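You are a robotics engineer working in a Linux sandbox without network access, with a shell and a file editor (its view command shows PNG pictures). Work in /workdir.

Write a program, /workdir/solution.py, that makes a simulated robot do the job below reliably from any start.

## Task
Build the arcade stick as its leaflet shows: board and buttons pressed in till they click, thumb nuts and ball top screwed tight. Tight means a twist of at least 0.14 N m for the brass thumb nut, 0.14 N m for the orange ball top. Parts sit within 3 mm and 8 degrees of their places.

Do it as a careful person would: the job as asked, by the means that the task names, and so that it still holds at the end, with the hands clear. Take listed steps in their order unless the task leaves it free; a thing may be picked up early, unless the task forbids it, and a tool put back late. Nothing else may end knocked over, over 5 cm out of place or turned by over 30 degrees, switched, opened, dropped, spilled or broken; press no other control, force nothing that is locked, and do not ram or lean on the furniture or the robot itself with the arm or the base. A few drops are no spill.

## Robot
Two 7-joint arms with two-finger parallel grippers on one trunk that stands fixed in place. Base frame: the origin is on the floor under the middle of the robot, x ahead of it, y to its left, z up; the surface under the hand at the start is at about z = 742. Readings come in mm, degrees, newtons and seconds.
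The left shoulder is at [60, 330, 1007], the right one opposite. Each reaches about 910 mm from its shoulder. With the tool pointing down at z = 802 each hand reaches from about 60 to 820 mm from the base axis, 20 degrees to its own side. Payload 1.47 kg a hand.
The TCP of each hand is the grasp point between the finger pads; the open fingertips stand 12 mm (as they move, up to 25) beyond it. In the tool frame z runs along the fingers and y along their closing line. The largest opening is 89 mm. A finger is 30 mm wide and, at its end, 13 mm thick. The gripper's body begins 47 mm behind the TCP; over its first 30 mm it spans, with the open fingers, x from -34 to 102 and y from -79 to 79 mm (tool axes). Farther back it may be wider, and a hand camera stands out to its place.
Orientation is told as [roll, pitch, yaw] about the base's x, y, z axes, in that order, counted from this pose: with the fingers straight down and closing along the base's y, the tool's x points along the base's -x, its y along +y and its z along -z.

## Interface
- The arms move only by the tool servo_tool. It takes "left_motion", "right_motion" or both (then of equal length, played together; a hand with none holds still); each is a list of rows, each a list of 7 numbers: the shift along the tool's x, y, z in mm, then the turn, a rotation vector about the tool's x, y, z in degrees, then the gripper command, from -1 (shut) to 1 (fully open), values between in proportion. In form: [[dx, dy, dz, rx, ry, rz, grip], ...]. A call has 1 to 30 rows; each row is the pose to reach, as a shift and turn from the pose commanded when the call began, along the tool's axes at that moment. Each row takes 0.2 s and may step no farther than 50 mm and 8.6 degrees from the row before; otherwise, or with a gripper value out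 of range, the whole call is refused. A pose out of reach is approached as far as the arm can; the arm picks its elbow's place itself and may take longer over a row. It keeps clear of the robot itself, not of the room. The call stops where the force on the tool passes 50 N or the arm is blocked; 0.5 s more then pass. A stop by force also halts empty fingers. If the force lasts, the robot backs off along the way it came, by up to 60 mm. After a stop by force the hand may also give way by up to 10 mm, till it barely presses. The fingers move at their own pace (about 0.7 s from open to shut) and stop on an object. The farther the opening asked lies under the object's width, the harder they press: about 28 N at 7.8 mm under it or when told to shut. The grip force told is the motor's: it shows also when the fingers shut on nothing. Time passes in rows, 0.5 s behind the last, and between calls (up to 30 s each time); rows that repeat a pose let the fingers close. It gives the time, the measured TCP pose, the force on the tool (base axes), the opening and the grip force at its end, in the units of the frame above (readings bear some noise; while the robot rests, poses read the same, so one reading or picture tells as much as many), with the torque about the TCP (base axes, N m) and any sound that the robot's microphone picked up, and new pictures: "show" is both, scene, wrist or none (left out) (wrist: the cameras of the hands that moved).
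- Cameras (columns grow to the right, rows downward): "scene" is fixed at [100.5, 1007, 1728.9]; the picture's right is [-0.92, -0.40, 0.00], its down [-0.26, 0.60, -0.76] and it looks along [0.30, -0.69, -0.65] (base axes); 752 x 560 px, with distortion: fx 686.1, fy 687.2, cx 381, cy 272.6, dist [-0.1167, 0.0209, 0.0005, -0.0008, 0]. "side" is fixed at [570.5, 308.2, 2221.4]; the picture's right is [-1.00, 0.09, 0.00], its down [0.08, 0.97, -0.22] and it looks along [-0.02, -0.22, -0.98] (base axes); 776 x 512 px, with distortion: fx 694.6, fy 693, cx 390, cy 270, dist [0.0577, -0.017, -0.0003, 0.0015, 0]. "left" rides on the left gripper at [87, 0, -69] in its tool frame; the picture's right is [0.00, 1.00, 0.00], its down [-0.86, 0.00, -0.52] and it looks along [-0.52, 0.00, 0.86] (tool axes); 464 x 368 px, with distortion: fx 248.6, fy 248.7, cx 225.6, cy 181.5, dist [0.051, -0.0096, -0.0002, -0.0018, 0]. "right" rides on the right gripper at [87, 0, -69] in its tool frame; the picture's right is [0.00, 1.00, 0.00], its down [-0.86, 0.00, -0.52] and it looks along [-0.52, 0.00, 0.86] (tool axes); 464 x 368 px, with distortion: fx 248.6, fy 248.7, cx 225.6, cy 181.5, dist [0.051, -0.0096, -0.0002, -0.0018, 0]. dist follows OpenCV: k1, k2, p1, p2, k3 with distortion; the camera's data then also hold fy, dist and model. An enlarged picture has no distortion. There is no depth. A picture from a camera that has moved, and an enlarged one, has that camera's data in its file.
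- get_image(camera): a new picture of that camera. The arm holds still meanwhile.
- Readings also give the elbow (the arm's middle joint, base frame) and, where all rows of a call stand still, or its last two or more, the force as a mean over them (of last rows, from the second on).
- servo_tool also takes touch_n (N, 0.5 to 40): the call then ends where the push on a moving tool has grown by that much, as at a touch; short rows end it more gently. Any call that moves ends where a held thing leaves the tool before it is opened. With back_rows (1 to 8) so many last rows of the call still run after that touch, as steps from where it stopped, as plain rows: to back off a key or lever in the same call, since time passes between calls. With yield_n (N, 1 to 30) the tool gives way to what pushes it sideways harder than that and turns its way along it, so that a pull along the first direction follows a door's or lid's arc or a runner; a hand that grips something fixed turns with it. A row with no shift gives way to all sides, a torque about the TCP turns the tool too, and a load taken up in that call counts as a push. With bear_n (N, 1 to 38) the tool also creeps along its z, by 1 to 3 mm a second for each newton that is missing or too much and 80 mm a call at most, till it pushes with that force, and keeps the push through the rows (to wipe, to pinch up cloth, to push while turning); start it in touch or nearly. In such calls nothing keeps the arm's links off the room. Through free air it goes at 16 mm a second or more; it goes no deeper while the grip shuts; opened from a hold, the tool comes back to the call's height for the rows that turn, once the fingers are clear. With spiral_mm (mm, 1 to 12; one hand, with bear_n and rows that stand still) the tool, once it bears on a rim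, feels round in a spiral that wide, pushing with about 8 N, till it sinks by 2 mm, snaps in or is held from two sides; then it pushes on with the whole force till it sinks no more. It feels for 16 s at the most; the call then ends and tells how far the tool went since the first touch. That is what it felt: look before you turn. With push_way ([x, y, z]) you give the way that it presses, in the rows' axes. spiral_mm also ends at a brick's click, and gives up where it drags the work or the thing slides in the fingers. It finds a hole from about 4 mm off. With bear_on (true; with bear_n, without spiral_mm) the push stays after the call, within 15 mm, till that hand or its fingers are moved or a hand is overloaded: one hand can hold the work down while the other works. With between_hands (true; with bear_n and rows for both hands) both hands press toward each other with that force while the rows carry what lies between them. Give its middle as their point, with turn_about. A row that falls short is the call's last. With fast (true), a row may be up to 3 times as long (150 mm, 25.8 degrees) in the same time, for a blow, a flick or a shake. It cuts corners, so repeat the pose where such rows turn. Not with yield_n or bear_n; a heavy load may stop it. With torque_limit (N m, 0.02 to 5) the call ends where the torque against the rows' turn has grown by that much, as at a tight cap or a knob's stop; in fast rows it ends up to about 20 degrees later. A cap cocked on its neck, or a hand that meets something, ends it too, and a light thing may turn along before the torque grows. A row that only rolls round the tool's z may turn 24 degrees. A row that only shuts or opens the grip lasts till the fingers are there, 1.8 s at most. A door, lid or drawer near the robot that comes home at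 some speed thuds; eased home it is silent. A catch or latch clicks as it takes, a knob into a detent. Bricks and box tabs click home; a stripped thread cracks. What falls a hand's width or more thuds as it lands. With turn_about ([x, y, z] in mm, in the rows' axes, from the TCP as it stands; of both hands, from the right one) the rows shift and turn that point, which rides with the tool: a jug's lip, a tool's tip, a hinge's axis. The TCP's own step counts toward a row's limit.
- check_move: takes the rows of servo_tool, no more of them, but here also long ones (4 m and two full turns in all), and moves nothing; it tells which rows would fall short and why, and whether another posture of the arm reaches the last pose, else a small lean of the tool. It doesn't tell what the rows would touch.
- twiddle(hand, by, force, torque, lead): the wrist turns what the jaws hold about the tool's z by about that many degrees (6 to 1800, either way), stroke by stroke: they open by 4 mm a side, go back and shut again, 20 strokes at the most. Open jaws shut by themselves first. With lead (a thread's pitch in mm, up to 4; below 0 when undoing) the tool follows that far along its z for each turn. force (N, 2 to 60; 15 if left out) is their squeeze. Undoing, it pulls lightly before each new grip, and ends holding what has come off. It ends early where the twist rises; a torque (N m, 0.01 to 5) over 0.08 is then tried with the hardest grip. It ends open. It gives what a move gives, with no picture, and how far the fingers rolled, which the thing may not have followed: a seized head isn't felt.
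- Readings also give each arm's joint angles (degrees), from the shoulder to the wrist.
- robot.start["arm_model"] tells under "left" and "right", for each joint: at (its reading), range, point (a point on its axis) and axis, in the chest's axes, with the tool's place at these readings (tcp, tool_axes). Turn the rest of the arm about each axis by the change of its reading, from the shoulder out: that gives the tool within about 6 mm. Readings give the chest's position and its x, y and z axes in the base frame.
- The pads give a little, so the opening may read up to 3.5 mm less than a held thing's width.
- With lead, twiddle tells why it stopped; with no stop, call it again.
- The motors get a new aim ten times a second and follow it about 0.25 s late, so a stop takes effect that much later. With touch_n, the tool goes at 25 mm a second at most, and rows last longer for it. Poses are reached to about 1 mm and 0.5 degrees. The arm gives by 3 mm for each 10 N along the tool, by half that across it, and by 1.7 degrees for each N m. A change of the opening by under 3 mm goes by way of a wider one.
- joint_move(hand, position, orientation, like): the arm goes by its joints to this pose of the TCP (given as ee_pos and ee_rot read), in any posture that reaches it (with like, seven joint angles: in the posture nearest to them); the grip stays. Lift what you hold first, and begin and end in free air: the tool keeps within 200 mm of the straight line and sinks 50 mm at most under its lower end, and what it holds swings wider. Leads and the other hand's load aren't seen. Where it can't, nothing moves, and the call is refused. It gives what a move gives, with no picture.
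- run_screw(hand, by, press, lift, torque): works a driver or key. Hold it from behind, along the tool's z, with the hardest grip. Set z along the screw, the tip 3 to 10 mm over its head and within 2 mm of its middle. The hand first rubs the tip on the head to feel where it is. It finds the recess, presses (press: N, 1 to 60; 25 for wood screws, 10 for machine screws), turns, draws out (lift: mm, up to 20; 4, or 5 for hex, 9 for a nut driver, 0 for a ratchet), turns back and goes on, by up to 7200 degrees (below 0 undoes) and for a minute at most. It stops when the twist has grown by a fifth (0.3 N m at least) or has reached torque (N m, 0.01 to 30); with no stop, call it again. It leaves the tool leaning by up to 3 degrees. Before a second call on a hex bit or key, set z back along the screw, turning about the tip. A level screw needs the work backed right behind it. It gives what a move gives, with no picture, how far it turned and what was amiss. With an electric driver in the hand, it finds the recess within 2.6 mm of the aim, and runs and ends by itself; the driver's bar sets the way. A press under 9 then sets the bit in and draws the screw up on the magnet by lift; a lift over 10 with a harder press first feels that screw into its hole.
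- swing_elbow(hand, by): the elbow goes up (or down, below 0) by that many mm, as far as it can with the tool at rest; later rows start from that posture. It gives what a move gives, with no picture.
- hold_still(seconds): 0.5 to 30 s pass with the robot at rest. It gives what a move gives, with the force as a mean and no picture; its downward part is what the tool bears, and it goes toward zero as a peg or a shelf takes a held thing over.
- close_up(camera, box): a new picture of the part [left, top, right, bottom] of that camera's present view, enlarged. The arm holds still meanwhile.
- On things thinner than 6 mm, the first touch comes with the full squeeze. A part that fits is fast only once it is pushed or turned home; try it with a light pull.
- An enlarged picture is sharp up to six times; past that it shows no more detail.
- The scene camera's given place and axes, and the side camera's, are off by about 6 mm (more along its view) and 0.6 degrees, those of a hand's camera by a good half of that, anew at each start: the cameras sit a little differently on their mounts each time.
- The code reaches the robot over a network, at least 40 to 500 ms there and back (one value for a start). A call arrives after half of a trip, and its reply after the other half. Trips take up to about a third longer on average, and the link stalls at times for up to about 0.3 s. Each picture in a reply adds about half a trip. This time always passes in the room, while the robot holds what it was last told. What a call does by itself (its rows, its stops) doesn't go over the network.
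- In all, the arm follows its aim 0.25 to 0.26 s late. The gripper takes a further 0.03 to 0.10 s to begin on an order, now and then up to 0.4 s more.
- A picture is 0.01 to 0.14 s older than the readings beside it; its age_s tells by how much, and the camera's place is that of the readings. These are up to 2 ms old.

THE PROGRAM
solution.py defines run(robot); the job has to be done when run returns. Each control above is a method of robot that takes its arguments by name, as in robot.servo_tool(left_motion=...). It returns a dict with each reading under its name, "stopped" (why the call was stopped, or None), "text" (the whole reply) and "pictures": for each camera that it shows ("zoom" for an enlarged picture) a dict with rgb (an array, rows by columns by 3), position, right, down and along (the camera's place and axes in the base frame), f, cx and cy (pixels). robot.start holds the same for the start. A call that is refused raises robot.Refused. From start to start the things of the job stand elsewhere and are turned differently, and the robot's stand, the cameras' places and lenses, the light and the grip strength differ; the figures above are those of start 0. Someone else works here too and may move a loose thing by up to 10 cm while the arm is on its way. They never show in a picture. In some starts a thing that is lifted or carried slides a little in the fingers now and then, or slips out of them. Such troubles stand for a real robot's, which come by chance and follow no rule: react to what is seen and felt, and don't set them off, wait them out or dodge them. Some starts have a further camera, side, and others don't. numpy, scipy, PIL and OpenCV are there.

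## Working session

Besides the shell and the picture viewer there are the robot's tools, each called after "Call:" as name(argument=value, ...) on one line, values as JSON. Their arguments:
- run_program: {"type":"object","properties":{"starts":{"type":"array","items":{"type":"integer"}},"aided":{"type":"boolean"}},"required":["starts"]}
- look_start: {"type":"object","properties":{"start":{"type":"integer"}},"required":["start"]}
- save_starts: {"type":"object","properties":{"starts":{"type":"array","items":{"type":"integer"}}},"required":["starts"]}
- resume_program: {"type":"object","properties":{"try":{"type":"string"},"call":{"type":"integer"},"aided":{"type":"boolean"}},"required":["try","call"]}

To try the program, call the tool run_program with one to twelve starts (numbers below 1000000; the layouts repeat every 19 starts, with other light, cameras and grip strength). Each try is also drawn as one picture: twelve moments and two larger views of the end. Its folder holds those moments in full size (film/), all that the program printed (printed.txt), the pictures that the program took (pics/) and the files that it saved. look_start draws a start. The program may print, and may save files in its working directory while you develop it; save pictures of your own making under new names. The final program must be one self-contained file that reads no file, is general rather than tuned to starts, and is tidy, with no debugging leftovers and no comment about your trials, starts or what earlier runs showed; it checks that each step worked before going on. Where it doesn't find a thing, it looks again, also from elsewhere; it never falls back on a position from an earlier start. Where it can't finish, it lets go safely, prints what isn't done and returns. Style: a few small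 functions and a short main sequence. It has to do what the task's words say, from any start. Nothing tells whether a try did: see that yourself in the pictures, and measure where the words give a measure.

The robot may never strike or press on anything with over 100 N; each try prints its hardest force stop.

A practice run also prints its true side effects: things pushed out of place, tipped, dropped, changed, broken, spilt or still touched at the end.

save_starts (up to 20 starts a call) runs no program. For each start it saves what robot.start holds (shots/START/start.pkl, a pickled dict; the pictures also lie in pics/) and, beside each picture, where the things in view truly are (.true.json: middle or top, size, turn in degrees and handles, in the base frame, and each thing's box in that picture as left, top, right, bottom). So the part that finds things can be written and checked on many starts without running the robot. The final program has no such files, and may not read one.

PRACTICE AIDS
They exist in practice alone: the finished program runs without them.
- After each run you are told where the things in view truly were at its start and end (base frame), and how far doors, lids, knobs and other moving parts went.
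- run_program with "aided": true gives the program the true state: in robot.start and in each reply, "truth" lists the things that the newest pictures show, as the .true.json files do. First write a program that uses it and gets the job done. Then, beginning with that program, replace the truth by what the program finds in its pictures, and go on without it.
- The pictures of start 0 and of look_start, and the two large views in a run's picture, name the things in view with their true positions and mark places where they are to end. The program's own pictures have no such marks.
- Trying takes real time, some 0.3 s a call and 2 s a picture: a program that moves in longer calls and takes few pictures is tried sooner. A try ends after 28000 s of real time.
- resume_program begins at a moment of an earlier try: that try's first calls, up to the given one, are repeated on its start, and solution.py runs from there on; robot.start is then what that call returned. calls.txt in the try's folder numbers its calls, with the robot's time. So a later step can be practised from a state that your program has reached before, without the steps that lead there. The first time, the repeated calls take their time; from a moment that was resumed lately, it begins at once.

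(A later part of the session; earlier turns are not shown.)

```bash
cd /workdir && cat src/a_geometry.py src/b_kit.py
```

```text
import re
from collections import Counter
from contextlib import suppress
from dataclasses import dataclass, replace
from functools import cached_property
from itertools import combinations, product

import cv2
import numpy as np
from scipy.optimize import least_squares
from scipy.spatial.transform import Rotation

UP = np.array([0.0, 0.0, 1.0])
CAMERA, WRIST = (87, 0, -69), (0, 0, -247)      # in the tool's frame
inv = np.linalg.inv
norm = np.linalg.norm


# ---------------------------------------------------------------- geometry

def unit(v):
    return np.asarray(v, float) / norm(v)


def wrap(angle, period=360.0):
    return (angle + period / 2) % period - period / 2


def frame(origin=(0, 0, 0), turn=(0, 0, 0)):
    """A pose as a 4 x 4 matrix, from its origin and a rotation vector in degrees."""
    pose = np.eye(4)
    pose[:3, :3], pose[:3, 3] = Rotation.from_rotvec(np.array(turn, float), degrees=True).as_matrix(), origin
    return pose


def upright(origin, yaw=0.0):
    return frame(origin, yaw * UP)


def turn_of(pose):
    return Rotation.from_matrix(pose[:3, :3]).as_rotvec(degrees=True)


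def turn_between(start, end):
    return Rotation.align_vectors([end], [start])[0].as_rotvec(degrees=True)


def yaw_of(pose):
    return np.degrees(np.arctan2(pose[1, 0], pose[0, 0]))


def heading_of(tool):
    return np.degrees(np.arctan2(-tool[0, 1], tool[1, 1]))


def tilt_of(pose):
    return np.degrees(np.arccos(np.clip(pose[2, 2], -1, 1)))


def carry(pose, points):
    return np.asarray(points, float) @ pose[:3, :3].T + pose[:3, 3]


def nudged(pose, shift=(0, 0, 0), turn=(0, 0, 0)):
    """The pose shifted and turned about its own origin, both along the base's axes."""
    return frame(pose[:3, 3] + shift, turn) @ frame(turn=turn_of(pose))


def raised(pose, height):
    return nudged(pose, height * UP)


def centred(pose, point, place):
    """The pose shifted so that its own point comes to the place."""
    return nudged(pose, place - carry(pose, point))


def glide(start, poses, step):
    """Poses in small steps that lead through the given ones."""
    path = []
    for last, pose in zip([start, *poses], poses):
        shift, turn = (pose - last)[:3, 3], turn_of(pose @ inv(last))
        count = int(max(norm(shift) / step, norm(turn) / 8.2)) + 1
        path += [nudged(last, share * shift, share * turn) for share in np.arange(1, count + 1) / count]
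    return path


def tool_pose(tcp, yaw=0.0, pitch=0.0, roll=0.0):
    turn = Rotation.from_euler("xyz", [roll, pitch, yaw], degrees=True).as_rotvec(degrees=True)
    return frame(tcp, turn) @ frame(turn=(0, 180, 0))


def fingertip(opening):
    """How far the fingertips stand beyond the TCP."""
    return np.sqrt(55 ** 2 - (opening / 2 - 8.9) ** 2) - 30.0


# Edges are rows of a point and the edge's direction there.

def circle(centre, radius, count=24):
    a = (np.arange(count) + 0.5) * 2 * np.pi / count
    return np.c_[np.asarray(centre) + radius * np.c_[np.cos(a), np.sin(a), 0 * a], -np.sin(a), np.cos(a), 0 * a]


def line(start, end, step):
    way = np.subtract(end, start)
    count = max(1, int(norm(way) / step))
    return np.c_[start + np.outer((np.arange(count) + 0.5) / count, way), np.tile(unit(way), (count, 1))]


def polyline(corners, z, step):
    return np.vstack([line((*a, z), (*b, z), step) for a, b in zip(corners, corners[1:])])


def rectangle(x, y, width, depth, z, step):
    signs = [(-1, -1), (1, -1), (1, 1), (-1, 1), (-1, -1)]
    return polyline([(x + a * width / 2, y + b * depth / 2) for a, b in signs], z, step)


def placed(pose, edges):
    return np.c_[carry(pose, edges[:, :3]), edges[:, 3:] @ pose[:3, :3].T]


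class Shape:
    """Cylinders (x, y, radius, bottom, top), boxes (x, y, width, depth, bottom, top), spheres and drawn edges.

    Cores are boxes that show no edges."""

    def __init__(self, cylinders=(), boxes=(), spheres=(), marks=(), cores=(), step=2.0):
        self.cylinders, self.boxes, self.spheres, self.step = cylinders, [*boxes, *cores], spheres, step
        self.fixed = list(marks)
        for x, y, radius, *levels in cylinders:
            self.fixed += [circle((x, y, z), radius, max(10, int(6.3 * radius / step))) for z in levels]
        for *plan, bottom, top in boxes:
            self.fixed += [rectangle(*plan, z, step) for z in (bottom, top)]

    def contains(self, points, margin=0.0):
        x, y, z = np.moveaxis(points, -1, 0)
        inside = np.zeros(x.shape, bool)
        for cx, cy, radius, bottom, top in self.cylinders:
            inside |= (np.hypot(x - cx, y - cy) < radius + margin) & (z > bottom - margin) & (z < top + margin)
        for cx, cy, width, depth, bottom, top in self.boxes:
            inside |= ((abs(x - cx) < width / 2 + margin) & (abs(y - cy) < depth / 2 + margin)
                       & (z > bottom - margin) & (z < top + margin))
        for height, radius in self.spheres:
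            inside |= np.hypot(np.hypot(x, y), z - height) < radius + margin
        return inside

    def hides(self, points, eye, depths=np.geomspace(0.4, 90, 36)):
        way = (eye - points) / norm(eye - points, axis=1, keepdims=True)
        return self.contains(points[:, None] + way[:, None] * depths[:, None], -0.1).any(1)

    def outline(self, eye):
        """The edges that are seen from the eye."""
        edges = list(self.fixed)
        for x, y, radius, bottom, top in self.cylinders:
            bearing = np.arctan2(eye[1] - y, eye[0] - x)
            spread = np.arccos(radius / max(radius, np.hypot(eye[0] - x, eye[1] - y)))
            for a in (bearing - spread, bearing + spread):
                at = (x + radius * np.cos(a), y + radius * np.sin(a))
                edges.append(line((*at, bottom), (*at, top), self.step))
        for height, radius in self.spheres:
            way = eye - height * UP
            share = radius / norm(way)
            facing = frame(height * UP, turn_between(UP, way))
            edges.append(placed(facing, circle((0, 0, radius * share), radius * np.sqrt(1 - share ** 2), 60)))
        edges = np.vstack(edges)
        return edges[~self.hides(edges[:, :3], eye)]

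    def hull(self, pose):
        """Points that span the shape."""
        outlines = [self.outline(carry(inv(pose), pose[:3, 3] + 9000 * way)) for way in np.eye(3) if self.spheres]
        return carry(pose, np.vstack(self.fixed + outlines)[:, :3])

    def lowest(self, pose):
        return self.hull(pose)[:, 2].min()


# ---------------------------------------------------------------- the kit, in mm above each part's underside

TABLE = 742.0
TRAY, STAND, RIM, LID = 8.0, 20.0, 50.0, 53.0
HOLES = {"red": [(-10, 5), (-10, -33)], "yellow": [(26, 19), (26, -19)], "green": [(62, 19), (62, -19)],
         "blue": [(98, 13), (98, -25)], "white": [(-30, 58), (6, 58)]}
STUDS = [(-118, 68), (-118, -68), (118, 68), (118, -68)]
SHAFT, POSTS = (-80, -4), (40, 8)
STRIPE = np.array([(-130, -48.8), (-44.1, -48.8), (-23.3, -64.8), (130, -64.8)])
STRIPE_SIDE = np.array([(0, 4.2), (2.6, 4.2), (2.6, 4.2), (0, 4.2)])
SIGNS = [(a, b) for a in (-1, 1) for b in (-1, 1)]
ANY_TURN = range(0, 360, 15)

# Hue in degrees, saturation and brightness, each from and to.
COLOURS = {"red": [-15, 10, 0.45, 1, 30, 999], "orange": [10, 35, 0.55, 1, 30, 999],
           "yellow": [36, 66, 0.25, 1, 30, 999], "green": [110, 170, 0.35, 1, 30, 999],
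           "blue": [205, 240, 0.45, 1, 30, 999], "white": [-99, 360, 0, 0.14, 90, 999],
           "black": [-99, 360, 0, 1, 0, 105], "mat": [170, 206, 0.12, 0.45, 100, 999],
           "wood": [25, 62, 0.22, 0.62, 70, 999], "stripe": [8, 30, 0.22, 1, 130, 999],
           "brass": [34, 70, 0.1, 0.9, 40, 999], "bush": [38, 70, 0.4, 1, 30, 999]}


@dataclass(eq=False)
class Part:
    name: str
    shape: Shape
    height: float
    radius: float
    spots: dict = None             # for each of its colours, points that show it
    period: float = 0.0            # the turn after which it looks the same; 0 for round parts
    levels: tuple = (0.0, TRAY)    # heights above the bench at which it may stand
    tilts: tuple = ()              # at which it may lie, besides upright
    match: float = 0.4             # the least share of its edges that a close picture must show
    grips: tuple = ()              # the closing line's turn, and the part's width along it
    band: float = 0.0              # the height at which the pads take it
    bite: float = 0.0              # how far the fingertips reach past that
    turns: tuple = ANY_TURN        # in which it fits its place
    lean: float = 5.0              # how far the hand may lean there
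    depths: tuple = ()             # heights above its place at which it meets it, is caught, and is let go
    crown: float = 0.0             # the height at which it is pressed till it clicks
    lead: float = 0.0              # of its thread

    @property
    def middle(self):
        return self.height / 2 * UP


def button(colour, bore):
    shape = Shape(cylinders=[(0, 0, bore - 0.45, 1, 25), (0, 0, bore + 1.6, 25, 27.5), (0, 0, bore - 2.6, 27.5, 31.7)])
    return Part(colour + " button", shape, 32, bore + 1.6, {colour: circle(24 * UP, bore - 7, 8)},
                tilts=(40, 90, 140, 180), match=0.5, grips=[(0, 2 * bore + 3.2)], band=26, bite=6,
                depths=(24.5, 22.5, 14.5), crown=32.8)


CASE = Part("case", Shape(
    cylinders=[(POSTS[0] + 26 * a, POSTS[1] + 14 * b, 3.9, 8, 14) for a, b in SIGNS],
    boxes=[(128.5 * s, 0, 3, 160, 0, RIM) for s in (-1, 1)] + [(0, 78.5 * s, 260, 3, 0, RIM) for s in (-1, 1)]
    + [(*stud, 18, 18, 8, RIM) for stud in STUDS] + [(SHAFT[0] + 30 * s, SHAFT[1], 3.2, 63, 8, 18) for s in (-1, 1)]
    + [(SHAFT[0], SHAFT[1] + 30 * s, 63, 3.2, 8, 18) for s in (-1, 1)], step=4),
    66, 150, {"black": rectangle(*SHAFT, 60, 60, 13, 15)}, period=360, levels=(0,), match=0.35)
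CASE_ROOM = Shape(boxes=[(0, 0, 260, 160, 0, 120)])
PANEL = Part("top panel", Shape(
    marks=[circle((*hole, 3), 12 if colour == "white" else 15) for colour in HOLES for hole in HOLES[colour]]
    + [circle((*stud, 3), 3, 8) for stud in STUDS] + [circle((*SHAFT, 3), 12), circle((*SHAFT, 3), 29, 60)]
    + [polyline(STRIPE + s * STRIPE_SIDE, 3, 3) for s in (-1, 1)] + [rectangle(0, 0, 260, 160, 3, 8)]),
    3, 150, {"stripe": polyline(STRIPE, 3, 10)}, period=360,
    levels=(STAND, RIM, RIM + 14, 0), bite=3, turns=[0], lean=60, depths=(24, 3, -1))
LEVER = Part("lever unit", Shape(
    cylinders=[(0, 0, 4.4, 42, 72), (0, 0, 3, 72, 81)], boxes=[(0, 0, 55.2, 55.2, 0, 21), (0, 0, 55.8, 55.8, 41, 42)],
    marks=[circle((21 * a, 21 * b, 42), 2.5, 12) for a, b in SIGNS]
    + [line((27.6 * a, 27.6 * b, 0), (27.6 * a, 27.6 * b, 21), 3) for a, b in SIGNS], cores=[(0, 0, 52, 52, 21, 41)], step=3),
    82, 40, {}, period=90, tilts=(20, 45, 90), match=0.46, grips=[(0, 56)], band=41, bite=16, turns=[0, 180],
    depths=(11, 3, -2))
BOARD = Part("board", Shape(
    boxes=[(0, 0, 62, 37.6, 0, 1.6), (0, -15.2, 52, 6, 1.6, 8.6), (0, 14, 12.5, 9.4, 1.6, 9.1)],
    marks=[circle((26 * s, 14, 1.6), 2, 12) for s in (-1, 1)]),
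    9, 36, {"green": rectangle(0, 3, 48, 12, 1.6, 8)}, period=360, levels=(STAND, TRAY, 0), match=0.45,
    grips=[(0, 37.6), (90, 62), (180, 37.6), (270, 62)], band=1, bite=4, turns=[0], depths=(6, 3, -2), crown=2)
NUT = Part("thumb nut", Shape(
    cylinders=[(0, 0, 6.5, 0, 3), (0, 0, 10.75, 3, 12)], marks=[circle(12 * UP, 2.8, 16), circle(0 * UP, 3.6, 16)],
    step=1.2), 12, 11, {"brass": circle(9 * UP, 6, 8)}, tilts=(40, 90, 180), match=0.6, grips=[(0, 21.5)],
    band=8.5, bite=5, depths=(13, 8, 3), lead=0.8)
BUTTONS = {colour: button(colour, 12 if colour == "white" else 15) for colour in HOLES}
SLEEVE = Part("sleeve", Shape(
    cylinders=[(0, 0, 6.25, 0, 29.4)], marks=[circle(z * UP, 4.75) for z in (0, 29.4)], step=1.5),
    29.4, 6.25, {"orange": line(2 * UP, 22 * UP, 3)}, tilts=(40, 90), match=0.5, grips=[(0, 12.5)], band=20,
    bite=7, depths=(40, 20, 2))
WASHER = Part("dust washer", Shape(cylinders=[(0, 0, 18.9, 0, 2)], marks=[circle(z * UP, 7) for z in (0, 2)]),
              2, 19, {"black": circle(UP, 13, 12)}, levels=(STAND, TRAY, 0), tilts=(20, 42, 65, 90), match=0.5,
              grips=[(0, 37.8)], band=1, bite=7, lean=35, depths=(26, 17, 7))
BALL = Part("ball top", Shape(spheres=[(16.0, 17.4)]), 33.4, 17.4, {"orange": circle(16 * UP, 10, 8)}, match=0.5,
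            grips=[(0, 34.8)], band=16, bite=8, depths=(9, 6, 2), lead=1.0)

# The leaflet's steps: each part and its place in the case's frame.
STEPS = [(LEVER, (*SHAFT, 7)), (BOARD, (*POSTS, 13.5)), (PANEL, (0, 0, RIM)), *[(NUT, (*stud, LID)) for stud in STUDS],
         *[(BUTTONS[colour], (*hole, 28.5)) for colour in HOLES for hole in HOLES[colour]],
         (SLEEVE, (*SHAFT, 49)), (WASHER, (*SHAFT, LID)), (BALL, (*SHAFT, 80.3))]
CROSSWISE = [upright((20, 0, RIM), turn) for turn in (-90, 90)]


def is_covered(steps):
    return any(part is PANEL for part, _ in steps)


def lid_with(steps):
    """The panel, with all that stands out of it after these steps."""
    cylinders = [(x + place[0], y + place[1], radius, max(bottom + place[2], LID) - RIM, top + place[2] - RIM)
                 for part, place in steps for x, y, radius, bottom, top in part.shape.cylinders if top + place[2] > LID]
    return replace(PANEL, shape=Shape(cylinders, marks=PANEL.shape.fixed, step=3))


def levelled(part, pose):
    return centred(upright(0 * UP, yaw_of(pose)), part.middle, carry(pose, part.middle))


def resting(part, levels, tilts):
    """Poses over the origin in which the part may rest."""
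    poses = []
    for tilt in tilts:
        period = 360 if tilt % 180 else part.period
        for yaw in np.arange(0, period, min(30, 350 / part.radius)) if period else [0]:
            pose = centred(upright(0 * UP, yaw) @ frame(turn=(tilt, 0, 0)), part.middle, part.middle)
            lowest = part.shape.lowest(pose) if tilt else 0
            poses += [raised(pose, level - lowest) for level in levels]
    return poses
```

```bash
cd /workdir && cat src/c_pictures.py
```

```text
# ---------------------------------------------------------------- pictures

def white_balance(rgb):
    """Gains for red, green and blue that give the bench's mat the same colour in each camera."""
    pixels = rgb.reshape(-1, 3).astype(float)
    red, green, blue = pixels.T + 8
    mat = pixels[(blue > 1.04 * red) & (blue < 1.6 * red) & (green > 1.06 * red) & (green > 90)]
    gains = (146, 172, 183) / np.median(mat, axis=0) if len(mat) else np.ones(3)
    return np.float32(gains / gains.min())


def edge_images(image):
    """For four directions, how strong an edge the image has along it, up to 255."""
    dx, dy = cv2.Sobel(image, cv2.CV_32F, 1, 0), cv2.Sobel(image, cv2.CV_32F, 0, 1)
    across = np.sqrt([cv2.transform(d * d, np.ones((1, 3))) for d in (dy, 0.7 * (dy - dx), dx, 0.7 * (dy + dx))])
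    return np.clip((across - 0.6 * across[[2, 3, 0, 1]]) * 2.8, 0, 255)


def direction_of(x, y):
    return np.int32(np.round(np.degrees(np.arctan2(y, x)) / 45) % 4)


class View:
    """An undistorted picture from a hand's camera."""

    def __init__(self, picture, arm):
        self.rgb, self.f = np.uint8(picture["rgb"]), picture["f"]
        self.centre = np.array([picture["cx"], picture["cy"]]) - 0.5
        self.arm, self.tool, self.opening = arm, arm.pose, arm.opening

    @property
    def camera(self):
        return self.tool @ self.arm.mount

    @property
    def eye(self):
        return self.camera[:3, 3]

    def project(self, points):
        local = carry(inv(self.camera), points)
        return self.centre + self.f * local[..., :2] / np.maximum(local[..., 2:], 1)

    def sample(self, image, points):
        return cv2.remap(image, np.float32(self.project(points[None, :, :3])), None, cv2.INTER_NEAREST)[0]

    @cached_property
    def clear(self):
        """1 where the picture isn't hidden by the fingers."""
        mask, tip = np.zeros(self.rgb.shape[:2], np.uint8), fingertip(self.opening)
        mask[3:-3, 3:-3] = 1
        for side in (-1, 1):
            for near, far, back, front in [(-1, 7, 40, -1), (-1, 15, 40, 8), (-6, 30, 90, 34)]:
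                corners = [(x, side * (self.opening / 2 + y), tip - z)
                           for x in (-16, 16) for y in (near, far) for z in (back, front)]
                cv2.fillConvexPoly(mask, cv2.convexHull(np.int32(self.project(carry(self.tool, corners)))), 0)
        return mask

    def coloured(self, colour):
        """255 where the picture has the colour."""
        hsv = cv2.cvtColor(cv2.GaussianBlur(np.minimum(self.rgb * self.arm.gains, 255), None, 0.7), cv2.COLOR_RGB2HSV)
        hsv[..., 0] -= 360 * (hsv[..., 0] > 300)
        return cv2.inRange(hsv, *np.reshape(COLOURS[colour], (3, 2)).T.astype(float))

    def outline(self, shape, pose, floor=0.0):
        """The shape's edges above the floor that this picture shows, in the shape's own frame."""
        edges = shape.outline(carry(inv(pose), self.eye))
        points = carry(pose, edges[:, :3])
        floor = min(floor, points[:, 2].max(initial=0) - 2.5)
        return edges[(self.sample(self.clear, points) > 0) & (points[:, 2] > floor)]

    def support(self, edges, shifts, blur):
        """How well the picture shows the edges after each shift, seen with the blur in mm."""
        zoom = min(1, norm(edges[:, :3].mean(0) - self.eye) / self.f / blur)
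        strength = edge_images(cv2.resize(self.rgb, None, fx=zoom, fy=zoom, interpolation=cv2.INTER_AREA))
        at, middle = self.project(edges[:, :3]), edges[:, :3].mean(0)
        ways = direction_of(*(self.project(edges[:, :3] + edges[:, 3:]) - at).T)
        pixels = np.float32((at + (self.project(middle + shifts) - self.project(middle))[:, None] + 0.5) * zoom - 0.5)
        return sum(cv2.remap(strength[way], pixels[:, ways == way], None, cv2.INTER_LINEAR).sum(1) for way in set(ways)) / len(ways)

    def find_edges(self, edges, reach):
        """For each edge point: the nearest sharp change of colour across it, within the reach in mm.

        Gives its pixel, the normal, whether there is one, and the pixels in a mm."""
        scale = self.f / norm(edges[:, :3].mean(0) - self.eye)
        reach, at = max(2, round(reach * scale)), self.project(edges[:, :3])
        along = self.project(edges[:, :3] + 0.1 * edges[:, 3:]) - at
        along /= norm(along, axis=1, keepdims=True) + 1e-9
        normal, steps = along[:, ::-1] * [1, -1], np.arange(-reach - 1, reach + 1.01, 0.5)
        grid, image = at[:, None] + steps[:, None] * normal[:, None], np.float32(self.rgb)
        lines = [cv2.remap(image, np.float32(grid + side * along[:, None]), None, cv2.INTER_LINEAR,
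                           borderMode=cv2.BORDER_REPLICATE) for side in (-1, 0, 1)]
        profile = sum(lines) / 3
        slope, steps = norm(profile[:, 2:] - profile[:, :-2], axis=2), steps[1:-1]
        slope = np.sqrt(np.maximum(0, slope ** 2 - (0.7 * norm(lines[2] - lines[0], axis=2)[:, 1:-1]) ** 2))
        best = (np.sqrt(slope) * np.exp(-0.4 * (steps / reach) ** 2))[:, 1:-1].argmax(1) + 1
        before, peak, after = (slope[np.arange(len(best)), best + k] for k in (-1, 0, 1))
        offset = steps[best] + 0.25 * np.clip((before - after) / np.minimum(before - 2 * peak + after, -1e-6), -2, 2)
        good = (peak > 5) & (peak >= before) & (peak >= after)
        return at + offset[:, None] * normal, normal, good, np.full(len(at), scale)


def fit_step(model, x, reach, stiffness):
    """Moves x so that the edges of model(x), a list of (view, edges), come onto the pictures' edges."""
    found = [view.find_edges(edges, reach) for view, edges in model(x)]
    pixels, normal, good, scale = map(np.concatenate, zip(*found))

    def misses(x):
        return ((np.vstack([view.project(edges[:, :3]) for view, edges in model(x)]) - pixels) * normal).sum(1)

    miss = misses(x)
    slope = np.array([misses(x + 0.01 * e) - miss for e in np.eye(len(x))]).T / 0.01
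    step, spring, reach = 0 * x, np.diag(stiffness), np.maximum(2, reach * scale)
    for width in np.geomspace(reach, np.maximum(0.5, reach / 5), 6):
        weighted = slope.T * good / (1 + ((miss + slope @ step) / width) ** 2)
        step = -np.linalg.solve(weighted @ slope + spring, weighted @ miss + spring @ x)
    return x + step, np.mean(good & (abs(miss + slope @ step) < np.maximum(1.2, 0.4 * scale)))


LEVEL = np.array([0.3, 0.3, 1e6, 1e6, 1e6, 0.3])
FREE = np.array([0.3, 0.3, 0.3, 0.05, 0.05, 0.05])


def best_shift(views, part, guess, floor, reach=8):
    """The guess shifted to where the views show most of the part's edges, and a score for that."""
    steps = np.linspace(-reach, reach, 19)
    shifts, score = np.array(list(product(steps, steps, steps[abs(steps) <= 8 * (len(views) > 1) + 0.1]))), np.zeros(1)
    for view in views:
        edges = placed(guess, view.outline(part.shape, guess, floor))
        if len(edges):
            score = score + view.support(edges[::len(edges) // 120 + 1], shifts, reach / 10)
    return nudged(guess, shifts[score.argmax()] * score.any()), score.max()


def fit_pose(views, part, guess, stiffness, reach=1.5, floor=0.0):
    """The pose near the guess at which the part matches the views, and the share of its edges that match."""
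    def pose_at(x):
        return centred(nudged(guess, turn=x[3:]), part.middle, carry(guess, part.middle) + x[:3])

    x, quality = np.zeros(6), 0.0
    for reach in np.geomspace(reach, 0.7, 6):
        seen = [(view, view.outline(part.shape, pose_at(x), floor)) for view in views]
        seen = [(view, edges) for view, edges in seen if len(edges) > 10]
        if not seen:
            return guess, 0.0
        x, quality = fit_step(lambda x: [(view, placed(pose_at(x), edges)) for view, edges in seen], x, reach, stiffness)
    return pose_at(x), quality


def track(view, part, guess, stiffness=LEVEL):
    return fit_pose([view], part, best_shift([view], part, guess, 0)[0], stiffness)


def free_fits(views, part, guesses, floor=0.0):
    """Fits from the first of the guesses as it is, and from each of them after a search round it."""
    starts = [guesses[0]] + [best_shift(views, part, pose, floor)[0] for pose in guesses]
    return [fit_pose(views, part, start, FREE, reach, floor) for start, reach in product(starts, (1.5, 4))]


def likelihood(part, pose, floor):
    """Highest for an upright pose on a known level. Only an upright part can reach below the floor, into a hole."""
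    lowest, tilt = part.shape.lowest(pose) - TABLE, tilt_of(pose)
    possible = (tilt < 45 or TABLE + lowest > floor - 3) if floor else -2.5 < lowest < max(STAND, *part.levels) + 4
    is_level = min(abs(lowest - level) for level in (*part.levels, LID)) < 2
    return possible * (1 if is_level else 0.8) * (1 if tilt < 8 else 0.95)


def tumbled(views, part, middle, floor):
    """The likeliest poses of a part that has fallen over near the point or, on the floor of the lid, has caught."""
    ways = resting(part, [0], (0, *part.tilts))
    poses = [nudged(way, (*middle[:2], floor or TABLE + TRAY / 2)) for way in ways]
    poses += [centred(way, part.middle, middle + lift * UP) for way in ways for lift in (0, part.depths[0]) if floor]
    shifted = sorted((best_shift(views, part, pose, floor, 22) for pose in poses), key=lambda pair: -pair[1])
    return [pose for pose, _ in shifted[:16]]


def turned_to_bush(views, pose):
    """The ball's pose with its underside turned to where the views show its brass bush, if they do."""
    ways = np.array([unit(way) for way in product(range(-8, 9), repeat=3) if 7 < norm(way) <= 8])
    middle = carry(pose, BALL.middle)
    shown = np.vstack([ways[(ways @ unit(view.eye - middle) > 0.25)
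                            & (view.sample(view.coloured("bush"), middle + 16.5 * ways) > 0)] for view in views])
    if len(shown) < 6 or norm(shown.mean(0)) < 0.9:
        return pose
    return centred(frame(turn=turn_between(-UP, shown.mean(0))), BALL.middle, middle)


def identify(views, part, guess, floor):
    """The part's pose near the guess, however it lies or has caught, and the share of its edges that match."""
    def best_of(guesses):
        fits = [(*fit, likelihood(part, fit[0], floor)) for fit in free_fits(views, part, guesses, floor)]
        pose, quality, weight = max(fits, key=lambda fit: fit[1] * fit[2])
        return pose, quality * bool(weight)

    middle = carry(guess, part.middle)
    turns = [(0, 0, 0)] + [(180, 0, 0)] * (180 in part.tilts) + [(0, 0, 180)] * (part is BOARD)
    pose, quality = best_of([centred(guess @ frame(turn=turn), part.middle, middle) for turn in turns])
    if quality < part.match + 0.15 and part.radius < 50:
        pose, quality = best_of([pose, *tumbled(views, part, middle, floor)])
    if part is BALL:
        pose = turned_to_bush(views, pose)
    if tilt_of(pose) < 8:
        pose = levelled(part, pose)
        pose[2, 3] = next((TABLE + z for z in part.levels if abs(TABLE + z - pose[2, 3]) < 2), pose[2, 3])
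        pose = fit_pose(views, part, pose, LEVEL, 1, floor)[0]
    for colour, spots in part.spots.items():
        share = np.mean([view.sample(view.coloured(colour), placed(pose, spots)) for view in views]) / 255
        quality *= min(1, share / 0.25)
    return pose, quality


def fit_mount(views, panel, spots):
    """Fits a camera's place on its hand to views of spots on the panel. Gives the panel's pose, and the match."""
    arm, mount = views[0].arm, views[0].arm.mount
    shown = [view.project(carry(best_shift([view], PANEL, panel, 0, 24)[0], spot)) for view, spot in zip(views, spots)]

    def pose_at(x):
        arm.mount = mount @ frame(x[3:6], x[6:])
        return nudged(panel, (*x[:2], 0), x[2] * UP)

    def misses(x):
        points = carry(pose_at(x), spots)
        offsets = [(view.project(point) - pixel) * 80 / view.f for view, point, pixel in zip(views, points, shown)]
        return np.r_[np.ravel(offsets), x / (30, 30, 1, 12, 12, 12, 0.3, 0.3, 0.3)]

    x = least_squares(misses, np.zeros(9), loss="soft_l1").x
    for reach in (6, 5, 4, 3, 2, 1.5, 1, 0.5, 0.3):
        pose = pose_at(x)
        seen = [(view, view.outline(PANEL.shape, pose)) for view in views]
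        x, quality = fit_step(lambda x: [(view, placed(pose_at(x), edges)) for view, edges in seen if len(edges)],
                              x, reach, np.r_[[0.1] * 6, [10] * 3])
    return pose_at(x * (quality > 0.6)), quality
```

```bash
cd /workdir && cat src/d_bench.py
```

```text
# ---------------------------------------------------------------- the map of the bench

CELL, BORDER = 2.0, 80
GRID = np.stack(np.mgrid[160:900:CELL, -640:580:CELL, TABLE:TABLE + 1], -1)[:, :, 0]
ROWS, COLUMNS = SIZE = GRID.shape[:2]


def cell_of(points):
    cells = np.round((np.asarray(points)[..., :2] - GRID[0, 0, :2]) / CELL).astype(int)
    return tuple(np.moveaxis(np.clip(cells, 0, np.subtract(SIZE, 1)), -1, 0))


@dataclass(eq=False)
class Match:
    """A place where a part may be."""
    part: Part
    pose: np.ndarray
    score: float

    @cached_property
    def middle(self):
        return carry(self.pose, self.part.middle)

    def is_near(self, point):
        return norm((self.middle - point)[:2]) < 14


class Scan:
    """Views of the bench that overlap. What they agree on at some level is at that level."""

    def __init__(self, views):
        self.views, self.layers = views, {}
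        self.steepness = [np.uint8(255 * ((view.eye[2] - TABLE) / norm(GRID - view.eye, axis=2)) ** 3) for view in views]

    def slices(self, images, z):
        """The images as they fall on the level z, each with a mask of the cells that it shows."""
        corners = np.float32([(-20, -20), (-20, 20), (20, -20), (20, 20)])
        for view, image in zip(self.views, images):
            cells = corners + np.float32(cell_of(view.eye)[::-1])
            pixels = view.project(np.c_[GRID[0, 0, :2] + CELL * cells[:, ::-1], [TABLE + z] * 4])
            warp = cv2.getPerspectiveTransform(np.float32(pixels), cells)
            yield [np.float32(cv2.warpPerspective(layer, warp, SIZE[::-1])) for layer in (image, view.clear)]

    def layer(self, colour, z):
        """In what share of the views each cell has the colour or, without one, an edge in each of four directions."""
        if (colour, z) not in self.layers:
            total, count, images = 0, 30, [view.coloured(colour) if colour else view.rgb for view in self.views]
            for (image, seen), weight in zip(self.slices(images, z), self.steepness):
                if not colour:
                    image, seen = edge_images(image), cv2.erode(seen, None)
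                total, count = total + seen * weight * image, count + seen * weight
            self.layers[colour, z] = [np.pad(share, BORDER) for share in np.uint8(total / count).reshape(-1, *SIZE)]
        return self.layers[colour, z]

    def support(self, edges, colour=None):
        """How well the views show the edges, or the colour along them, when they are shifted to each cell."""
        total = np.zeros(SIZE, np.uint16)
        ways = direction_of(edges[:, 4], edges[:, 3]) * (not colour)
        for row, column, level, way in np.int32(np.c_[np.round(edges[:, :3] / (CELL, CELL, 4)), ways]):
            total += self.layer(colour, 4 * level)[way][BORDER + row:, BORDER + column:][:ROWS, :COLUMNS]
        return total / np.float32(255 * len(edges))

    def scores(self, part, poses):
        """For each cell, how well the part matches there in the best of the poses, and which one that is."""
        best, which = np.zeros(SIZE, np.float32), np.zeros(SIZE, int)
        for k, pose in enumerate(poses):
            edges = placed(pose, part.shape.outline(carry(inv(pose), 500 * UP)))
            edges = edges[abs(edges[:, 5]) < 0.8]
            score = self.support(edges[::len(edges) // 80 + 1]) * (1 if tilt_of(pose) < 1 else 0.8)
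            for colour, spots in part.spots.items():
                score *= self.support(placed(pose, spots), colour)
            which[score > best], best = k, np.maximum(best, score)
        return best, which

    def search(self, part, poses, count, discount=0.0):
        """The best matches of the part in any of the poses, with their scores less the discount for their cells."""
        (best, which), found = self.scores(part, poses), []
        best -= discount
        for _ in range(count):
            cell = np.unravel_index(best.argmax(), SIZE)
            found.append((nudged(poses[which[cell]], GRID[cell]), best[cell]))
            best[norm(GRID - GRID[cell], axis=2) < part.radius + 12] = 0
        return found

    def heights(self):
        """Over each cell, the lowest level through which the bare mat or the tray is seen."""
        heights = np.full(SIZE, 300, np.float32)
        mat, wood = ([cv2.morphologyEx(view.coloured(colour), cv2.MORPH_OPEN, np.ones((size, size))) for view in self.views]
                     for colour, size in [("mat", 3), ("wood", 7)])
        for z in (230, 180, 140, 110, 90, 70, 55, 42, 32, 24, 16, TRAY, 0):
            bare = map(np.maximum, mat, wood) if z else mat
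            heights[sum(seen * image for image, seen in self.slices(bare, z)) > 400] = z
        before_edge = np.cumsum(heights < 30, axis=0) == 0
        return np.where(before_edge & (GRID[..., 0] < 330), heights.clip(max=30), heights)


def footprint(part, pose, margin):
    mask = np.ones(SIZE, np.uint8)
    cv2.fillConvexPoly(mask, cv2.convexHull(np.int32(cell_of(part.shape.hull(pose))[::-1]).T.copy()), 0)
    return CELL * cv2.distanceTransform(mask, cv2.DIST_L2, 5) <= margin


def hand_points(opening):
    """Points on the outside of the fingers, the gripper, its camera and the wrist, in the tool's frame."""
    tip, y = fingertip(opening), opening / 2
    half = [(x, y + out, tip - back) for x in np.arange(-15, 16, 5) for out, back in [(0, 0), (6, 0), (13, 10), (28, 34)]]
    half += [(x, y, z) for x, z in [(-34, -77), (-34, -47), (0, -47), (34, -47)] for y in (10, 33, 56, 79)]
    half += [(x, y, -47) for x in (56, 79, 102) for y in (8, 25)]
    half += [(x, y, z) for x, y in [(-50, 0), (-35, 35), (0, 50), (35, 35)] for z in (-120, -180, -240)]
    return np.vstack([half, np.multiply(half, (1, -1, 1))])


class Bench:
    """How high things stand over each cell of the bench, and where parts have been taken from."""

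    def __init__(self):
        self.heights, self.emptied, self.stands = np.full(SIZE, 300, np.float32), np.zeros(SIZE, bool), np.zeros(SIZE, bool)

    def renew(self, heights):
        """The stands are of the tray's wood, so the pictures don't show their height."""
        self.heights = np.where(self.stands, heights.clip(STAND + 8), heights)

    def stamp(self, part, pose):
        self.heights[footprint(part, pose, 4)] = part.shape.hull(pose)[:, 2].max() - TABLE

    def stamp_case(self, case, steps):
        """Enters the case as it is after these steps, with the nuts standing for their studs."""
        cells, levels = footprint(CASE, case, 3), np.arange(2, 120, 3)
        columns = carry(inv(case), GRID[cells])[:, None] + levels[:, None] * UP
        solid = CASE.shape.contains(columns, 3) | (levels <= (LID if is_covered(steps) else TRAY))
        for part, place in steps + [(NUT, (*stud, LID)) for stud in STUDS]:
            solid |= part.shape.contains(columns - place, 2)
        self.heights[cells] = (solid * levels).max(1)

    def clear(self, part, pose):
        cells, level = footprint(part, pose, 6), part.shape.lowest(pose) - TABLE
        self.heights[cells] = np.minimum(self.heights[cells], max(0, round(level) - 6))
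        self.emptied |= footprint(part, pose, 20)
        self.stands |= norm(GRID + STAND * UP - pose[:3, 3], axis=2) < 11 * (level == STAND)

    def bareness(self, point, radius):
        """The share of a circle round the point on which nothing stands."""
        return np.mean(self.heights[cell_of(circle(point, radius))] <= 16)

    def way_out(self, point, radius, floor):
        """The short shift that brings a circle round the point farthest from what stands above the floor."""
        def clutter(shift):
            rings = np.vstack([circle(point + share * shift, radius + 10) for share in (0.5, 1, 1.5)])
            return (self.heights[cell_of(rings)] - floor).clip(0, 20).sum()

        return min(circle(0 * UP, 30, 12)[:, :3], key=clutter)

    def crowding(self, tools, opening, target, floor=0.0):
        """For each pose of the tool, how much of what stands above the floor would be in its way or hide the target."""
        openings = np.broadcast_to(opening, len(tools))
        points = np.array([carry(tool, hand_points(width)) for tool, width in zip(tools, openings)])
        sight = np.array([np.linspace(target, carry(tool, CAMERA), 28)[3:] for tool in tools])
        cost = 6.0 * (TABLE + self.heights[cell_of(sight)] > sight[..., 2]).sum(1)
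        for size, weight in [(3, 1.0), (9, 0.15)]:
            tops = cv2.dilate(self.heights, np.ones((size, size)))[cell_of(points)]
            cost += weight * np.clip(TABLE + tops + size - points[..., 2], 0, 25).sum(1, where=tops > floor)
        return cost
```

```bash
cd /workdir && cat src/e_arms.py
```

```text
# ---------------------------------------------------------------- the arms

TRAVEL = TABLE + 150       # the hands cross the bench at this height,
FRONT = 530                # and no farther out than this, since tall things stand at its back
TWIST = 0.2


class Setback(Exception):
    """Something didn't work, and may be tried again."""


class NotThere(Setback):
    """A close look didn't show the part."""


class Rig:
    """The robot, with its latest readings and whether it has heard a part click home."""

    def __init__(self, robot):
        self.robot, self.reply, self.clicked = robot, robot.start, False

    def call(self, control, **arguments):
        self.reply = self.ask(control, **arguments)
        return self.reply

    def ask(self, control, **arguments):
        try:
            reply = getattr(self.robot, control)(**arguments)
        except self.robot.Refused as refusal:
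            raise Setback(f"{control} was refused: {refusal}")
        self.clicked |= bool(re.search("heard.*(snap|click)", reply["text"]))
        return reply


class Arm:
    def __init__(self, rig, name):
        start = rig.robot.start
        self.rig, self.name, self.side, self.grip = rig, name, 1 if name == "left" else -1, 1.0
        self.shoulder = np.add(start["chest position"], start["arm_model"][name]["point"][0])
        self.rest = self.wound(self.shoulder + (290, self.side * 190, 0), 70)
        self.lens = lens = start["pictures"][name]
        camera = frame(lens["position"])
        camera[:3, :3] = np.array([lens["right"], lens["down"], lens["along"]]).T
        self.mount, self.gains = inv(self.pose) @ nudged(camera), white_balance(lens["rgb"])

    def read(self, key):
        return np.array(self.rig.reply[f"{self.name}_{key}"], float)

    @property
    def pose(self):
        return tool_pose(self.read("ee_pos"), *self.read("ee_rot")[::-1])

    @property
    def opening(self):
        return float(self.read("opening"))

    @property
    def is_twisted(self):
        return any(abs(self.read("joint angles")[[0, 2, 4]]) > (120, 80, 50))

    @property
    def is_parked(self):
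        return self.is_at(self.rest) and all(abs(self.read("joint angles")[[2, 4]]) < 25)

    def is_at(self, pose):
        return norm((self.pose - pose)[:3, 3]) < 6 and norm(turn_of(inv(pose) @ self.pose)) < 3

    # Planning

    def bearing(self, point):
        x, y, _ = point - self.shoulder
        return np.degrees(np.arctan2(y, x))

    def winding(self, tool):
        """How far the wrist is wound in this pose, from 0 to 360 degrees. It can't turn through 0."""
        return self.side * (heading_of(tool) - self.bearing(carry(tool, WRIST))) % 360

    def wound(self, tcp, winding):
        return tool_pose(tcp, self.bearing(tcp) + self.side * winding)

    def strain(self, tool):
        """A cost that grows as the pose, or the one over it, nears the arm's limits."""
        wrist = carry(tool, WRIST) + max(0, TRAVEL - tool[2, 3]) * UP - self.shoulder
        along, winding = wrist @ tool[:3, 2], self.winding(tool)
        stretch = np.hypot(np.sqrt(wrist @ wrist - along ** 2) - 76, along)
        beyond = np.array([(stretch - 600) / 35, (55 - winding) / 25, (winding - 270) / 42,
                           (280 - norm(wrist[:2])) / 100, (190 - wrist[0]) / 80]).clip(0)
        return np.inf if beyond.max() > 1.6 else 20 * beyond @ beyond + abs(winding - 100) / 40

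    def route(self, start, goal):
        """Up, back to the front of the bench, across the way round that the wrist allows, out and down."""
        tops = [raised(pose, max(0, TRAVEL - pose[2, 3])) for pose in (start, goal)]
        ends = [nudged(top, (min(0, FRONT - top[0, 3]), 0, 0)) for top in tops]
        windings = [self.winding(start), self.winding(goal)]
        if np.allclose(start, self.pose):
            joint = 180 + self.read("joint angles")[6]
            windings[0] = joint + wrap(windings[0] - joint)
        turn = self.side * (windings[1] - windings[0]) + self.bearing(carry(goal, WRIST)) - self.bearing(carry(start, WRIST))
        lean = turn_of(inv(nudged(start, turn=turn * UP)) @ goal)
        across = [nudged(ends[0], share * (ends[1] - ends[0])[:3, 3], share * turn * UP) @ frame(turn=share * lean)
                  for share in (0, 1 / 3, 2 / 3, 1)]
        return [tops[0], *across, tops[1], goal]

    def motion(self, poses):
        """The poses as rows, with turns that run on past half a circle."""
        rows, turn, back = [], 0, inv(self.pose)
        for pose in poses:
            short = turn_of(back @ pose)
            turn = min(short, short * (1 - 360 / (norm(short) + 1e-9)), key=lambda way: norm(way - turn))
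            rows.append(np.r_[(back @ pose)[:3, 3], turn, self.grip].tolist())
        return {self.name + "_motion": rows}

    def can_visit(self, goals, may_unwind):
        """Whether the hand gets to the goals in turn, if need be after the arm has taken another posture."""
        poses = sum((self.route(a, b) for a, b in zip([self.pose, *goals], goals)), [])
        text = self.rig.ask("check_move", **self.motion(poses))["text"]
        if may_unwind and "another posture" in text and not self.is_parked:
            self.park()
            return self.can_visit(goals, False)
        return "every row is in reach" in text

    # Moving

    def play(self, poses, **options):
        return self.rig.call("servo_tool", **self.motion(poses), **options)["stopped"]

    def move(self, *poses, step=45.0, **options):
        """Moves through the poses; gives the reason if it was stopped."""
        while poses:
            path = glide(self.pose, poses, step)
            path, poses = path[:20], path[20:]
            stopped = self.play(path if poses else path + path[-1:], **options)
            if stopped:
                return stopped

    def travel(self, goal, **options):
        *across, goal = self.route(self.pose, goal)
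        stopped = self.move(*across, *glide(across[-1], [goal], 20), **options)
        stopped = stopped or (not self.is_at(goal) and self.move(goal, touch_n=10))
        if stopped or not self.is_at(goal):
            raise Setback(f"the {self.name} hand didn't get there: {stopped or 'out of reach'}")

    def park(self):
        """Goes out of the way, in an unwound posture."""
        if not self.is_at(self.rest):
            self.move(*self.route(self.pose, self.rest))
        if not self.is_at(self.rest):
            self.move(raised(self.pose, self.rest[2, 3] - self.pose[2, 3]))
        if not self.is_parked:
            self.rig.call("joint_move", hand=self.name, position=self.rest[:3, 3].tolist(),
                          orientation=[0, 0, heading_of(self.rest)], like=[10 * self.side - 30, -25, 0, 135, 0, 70, -110])

    def settle(self, pose, tolerance):
        """Comes down onto the pose in short steps, each of which takes out some of the last one's sideways error."""
        for k in range(4, -1, -1):
            aim = nudged(pose, 0.6 * k * UP + (k < 4) * 0.3 * (self.pose - pose)[:3, 3] * (1, 1, 0))
            if self.move(aim, step=12, touch_n=8) or norm((self.pose - pose)[:2, 3]) < tolerance:
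                break

    def lower(self, pose, force):
        """Goes straight down to the pose's height, or till it touches; gives how far above that it ends."""
        self.move(raised(self.pose, pose[2, 3] - self.pose[2, 3]), step=3, touch_n=force)
        return self.pose[2, 3] - pose[2, 3]

    def bear(self, force, **options):
        self.play([self.pose] * 6, bear_n=force, **options)

    def feel_in(self, pose, slack, gently):
        """Lowers what it holds to the pose, feeling round if it catches; tells whether it came within the slack."""
        if gently:
            self.lower(pose, 4)
        elif all(self.lower(pose, force) > slack and self.opening > 3 for force in (5, 12)):
            self.bear(8, spiral_mm=3, push_way=(-UP @ self.pose[:3, :3]).tolist())
        return self.pose[2, 3] - pose[2, 3] <= slack

    # The fingers

    def set_opening(self, width):
        self.grip = float(np.clip(2 * width / 88.8 - 1, -1, 1))

    def work_fingers(self, width):
        self.set_opening(width)
        self.play([self.pose])

    def let_go(self):
        self.work_fingers(self.opening + 10)
        self.move(raised(self.pose, 25), step=8)

    def twiddle(self, by, **options):
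        """Turns what is in the jaws; tells whether the twist rose as high as it should."""
        text = self.rig.call("twiddle", hand=self.name, by=by, **options)["text"]
        slipped = re.search(r"strokes slip, at about ([\d.]*\d) N m", text)
        return "rose to the torque" in text or bool(slipped) and float(slipped[1]) > 0.9 * TWIST

    def tighten(self, lead):
        """Screws down what is in the jaws; tells whether it came tight twice running."""
        options = dict(force=20, lead=lead, torque=TWIST)
        return any(self.twiddle(1440, **options) and self.twiddle(180, **options) for _ in range(4))

    # The camera

    def facing(self, point, distance, yaw, pitch=0.0):
        """The tool's pose from which its camera has the point in the middle of the picture."""
        return centred(tool_pose(point, yaw, pitch), carry(self.mount, distance * UP), point)

    def look(self, point=None, radius=np.inf):
        """A picture of the whole view, or of the given radius round the point."""
        lens, size = self.lens, np.array(self.lens["rgb"].shape[1::-1])
        local = UP if point is None else carry(inv(self.pose @ self.mount), point)
        flat = local[:2] / local[2]
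        middle = (lens["f"] * flat * (1 + lens["dist"][0] * flat @ flat) + [lens["cx"], lens["cy"]]) / size
        half = np.clip(lens["f"] * radius / local[2] / size[1], 1 / 12, 1 / 2)
        middle = np.clip(middle, half, 1 - half)
        box = np.round(np.r_[(middle - half) * size, (middle + half) * size]).astype(int).tolist()
        return View(self.rig.ask("close_up", camera=self.name, box=box)["pictures"]["zoom"], self)

    def look_at(self, part, pose):
        return self.look(carry(pose, part.middle), max(part.radius, part.height / 2) + 14)

    def calibrate(self, panel):
        """Looks at the panel from many sides to learn how the camera sits on the hand; gives the panel's pose."""
        views, spots = [], [(0, 0, 3)] * 2 + [(-50, -15, 3)] * 3 + [(20, -20, 3), (0, 0, 3)]
        stands = [(320, 60, 0, 130, 80), (320, 60, 0, 130, -80), (175, 60, 0, 55, 0), (250, 140, 15, 85, 0),
                  (175, 230, 0, 55, 0), (175, 230, 0, 55, 0), (300, 230, 0, 130, -60)]
        for point, (distance, winding, pitch, radius, aside) in zip(carry(panel, spots), stands):
            bearing = self.bearing(point)
            aim = carry(upright(point, bearing), (0, aside, 0))
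            self.move(*self.route(self.pose, self.facing(aim, distance, bearing + self.side * winding, pitch)))
            views.append(self.look(point, radius))
        panel, quality = fit_mount(views, panel, spots)
        if quality <= 0.6:
            raise Setback(f"the {self.name} camera doesn't see the panel where it was")
        return panel
```

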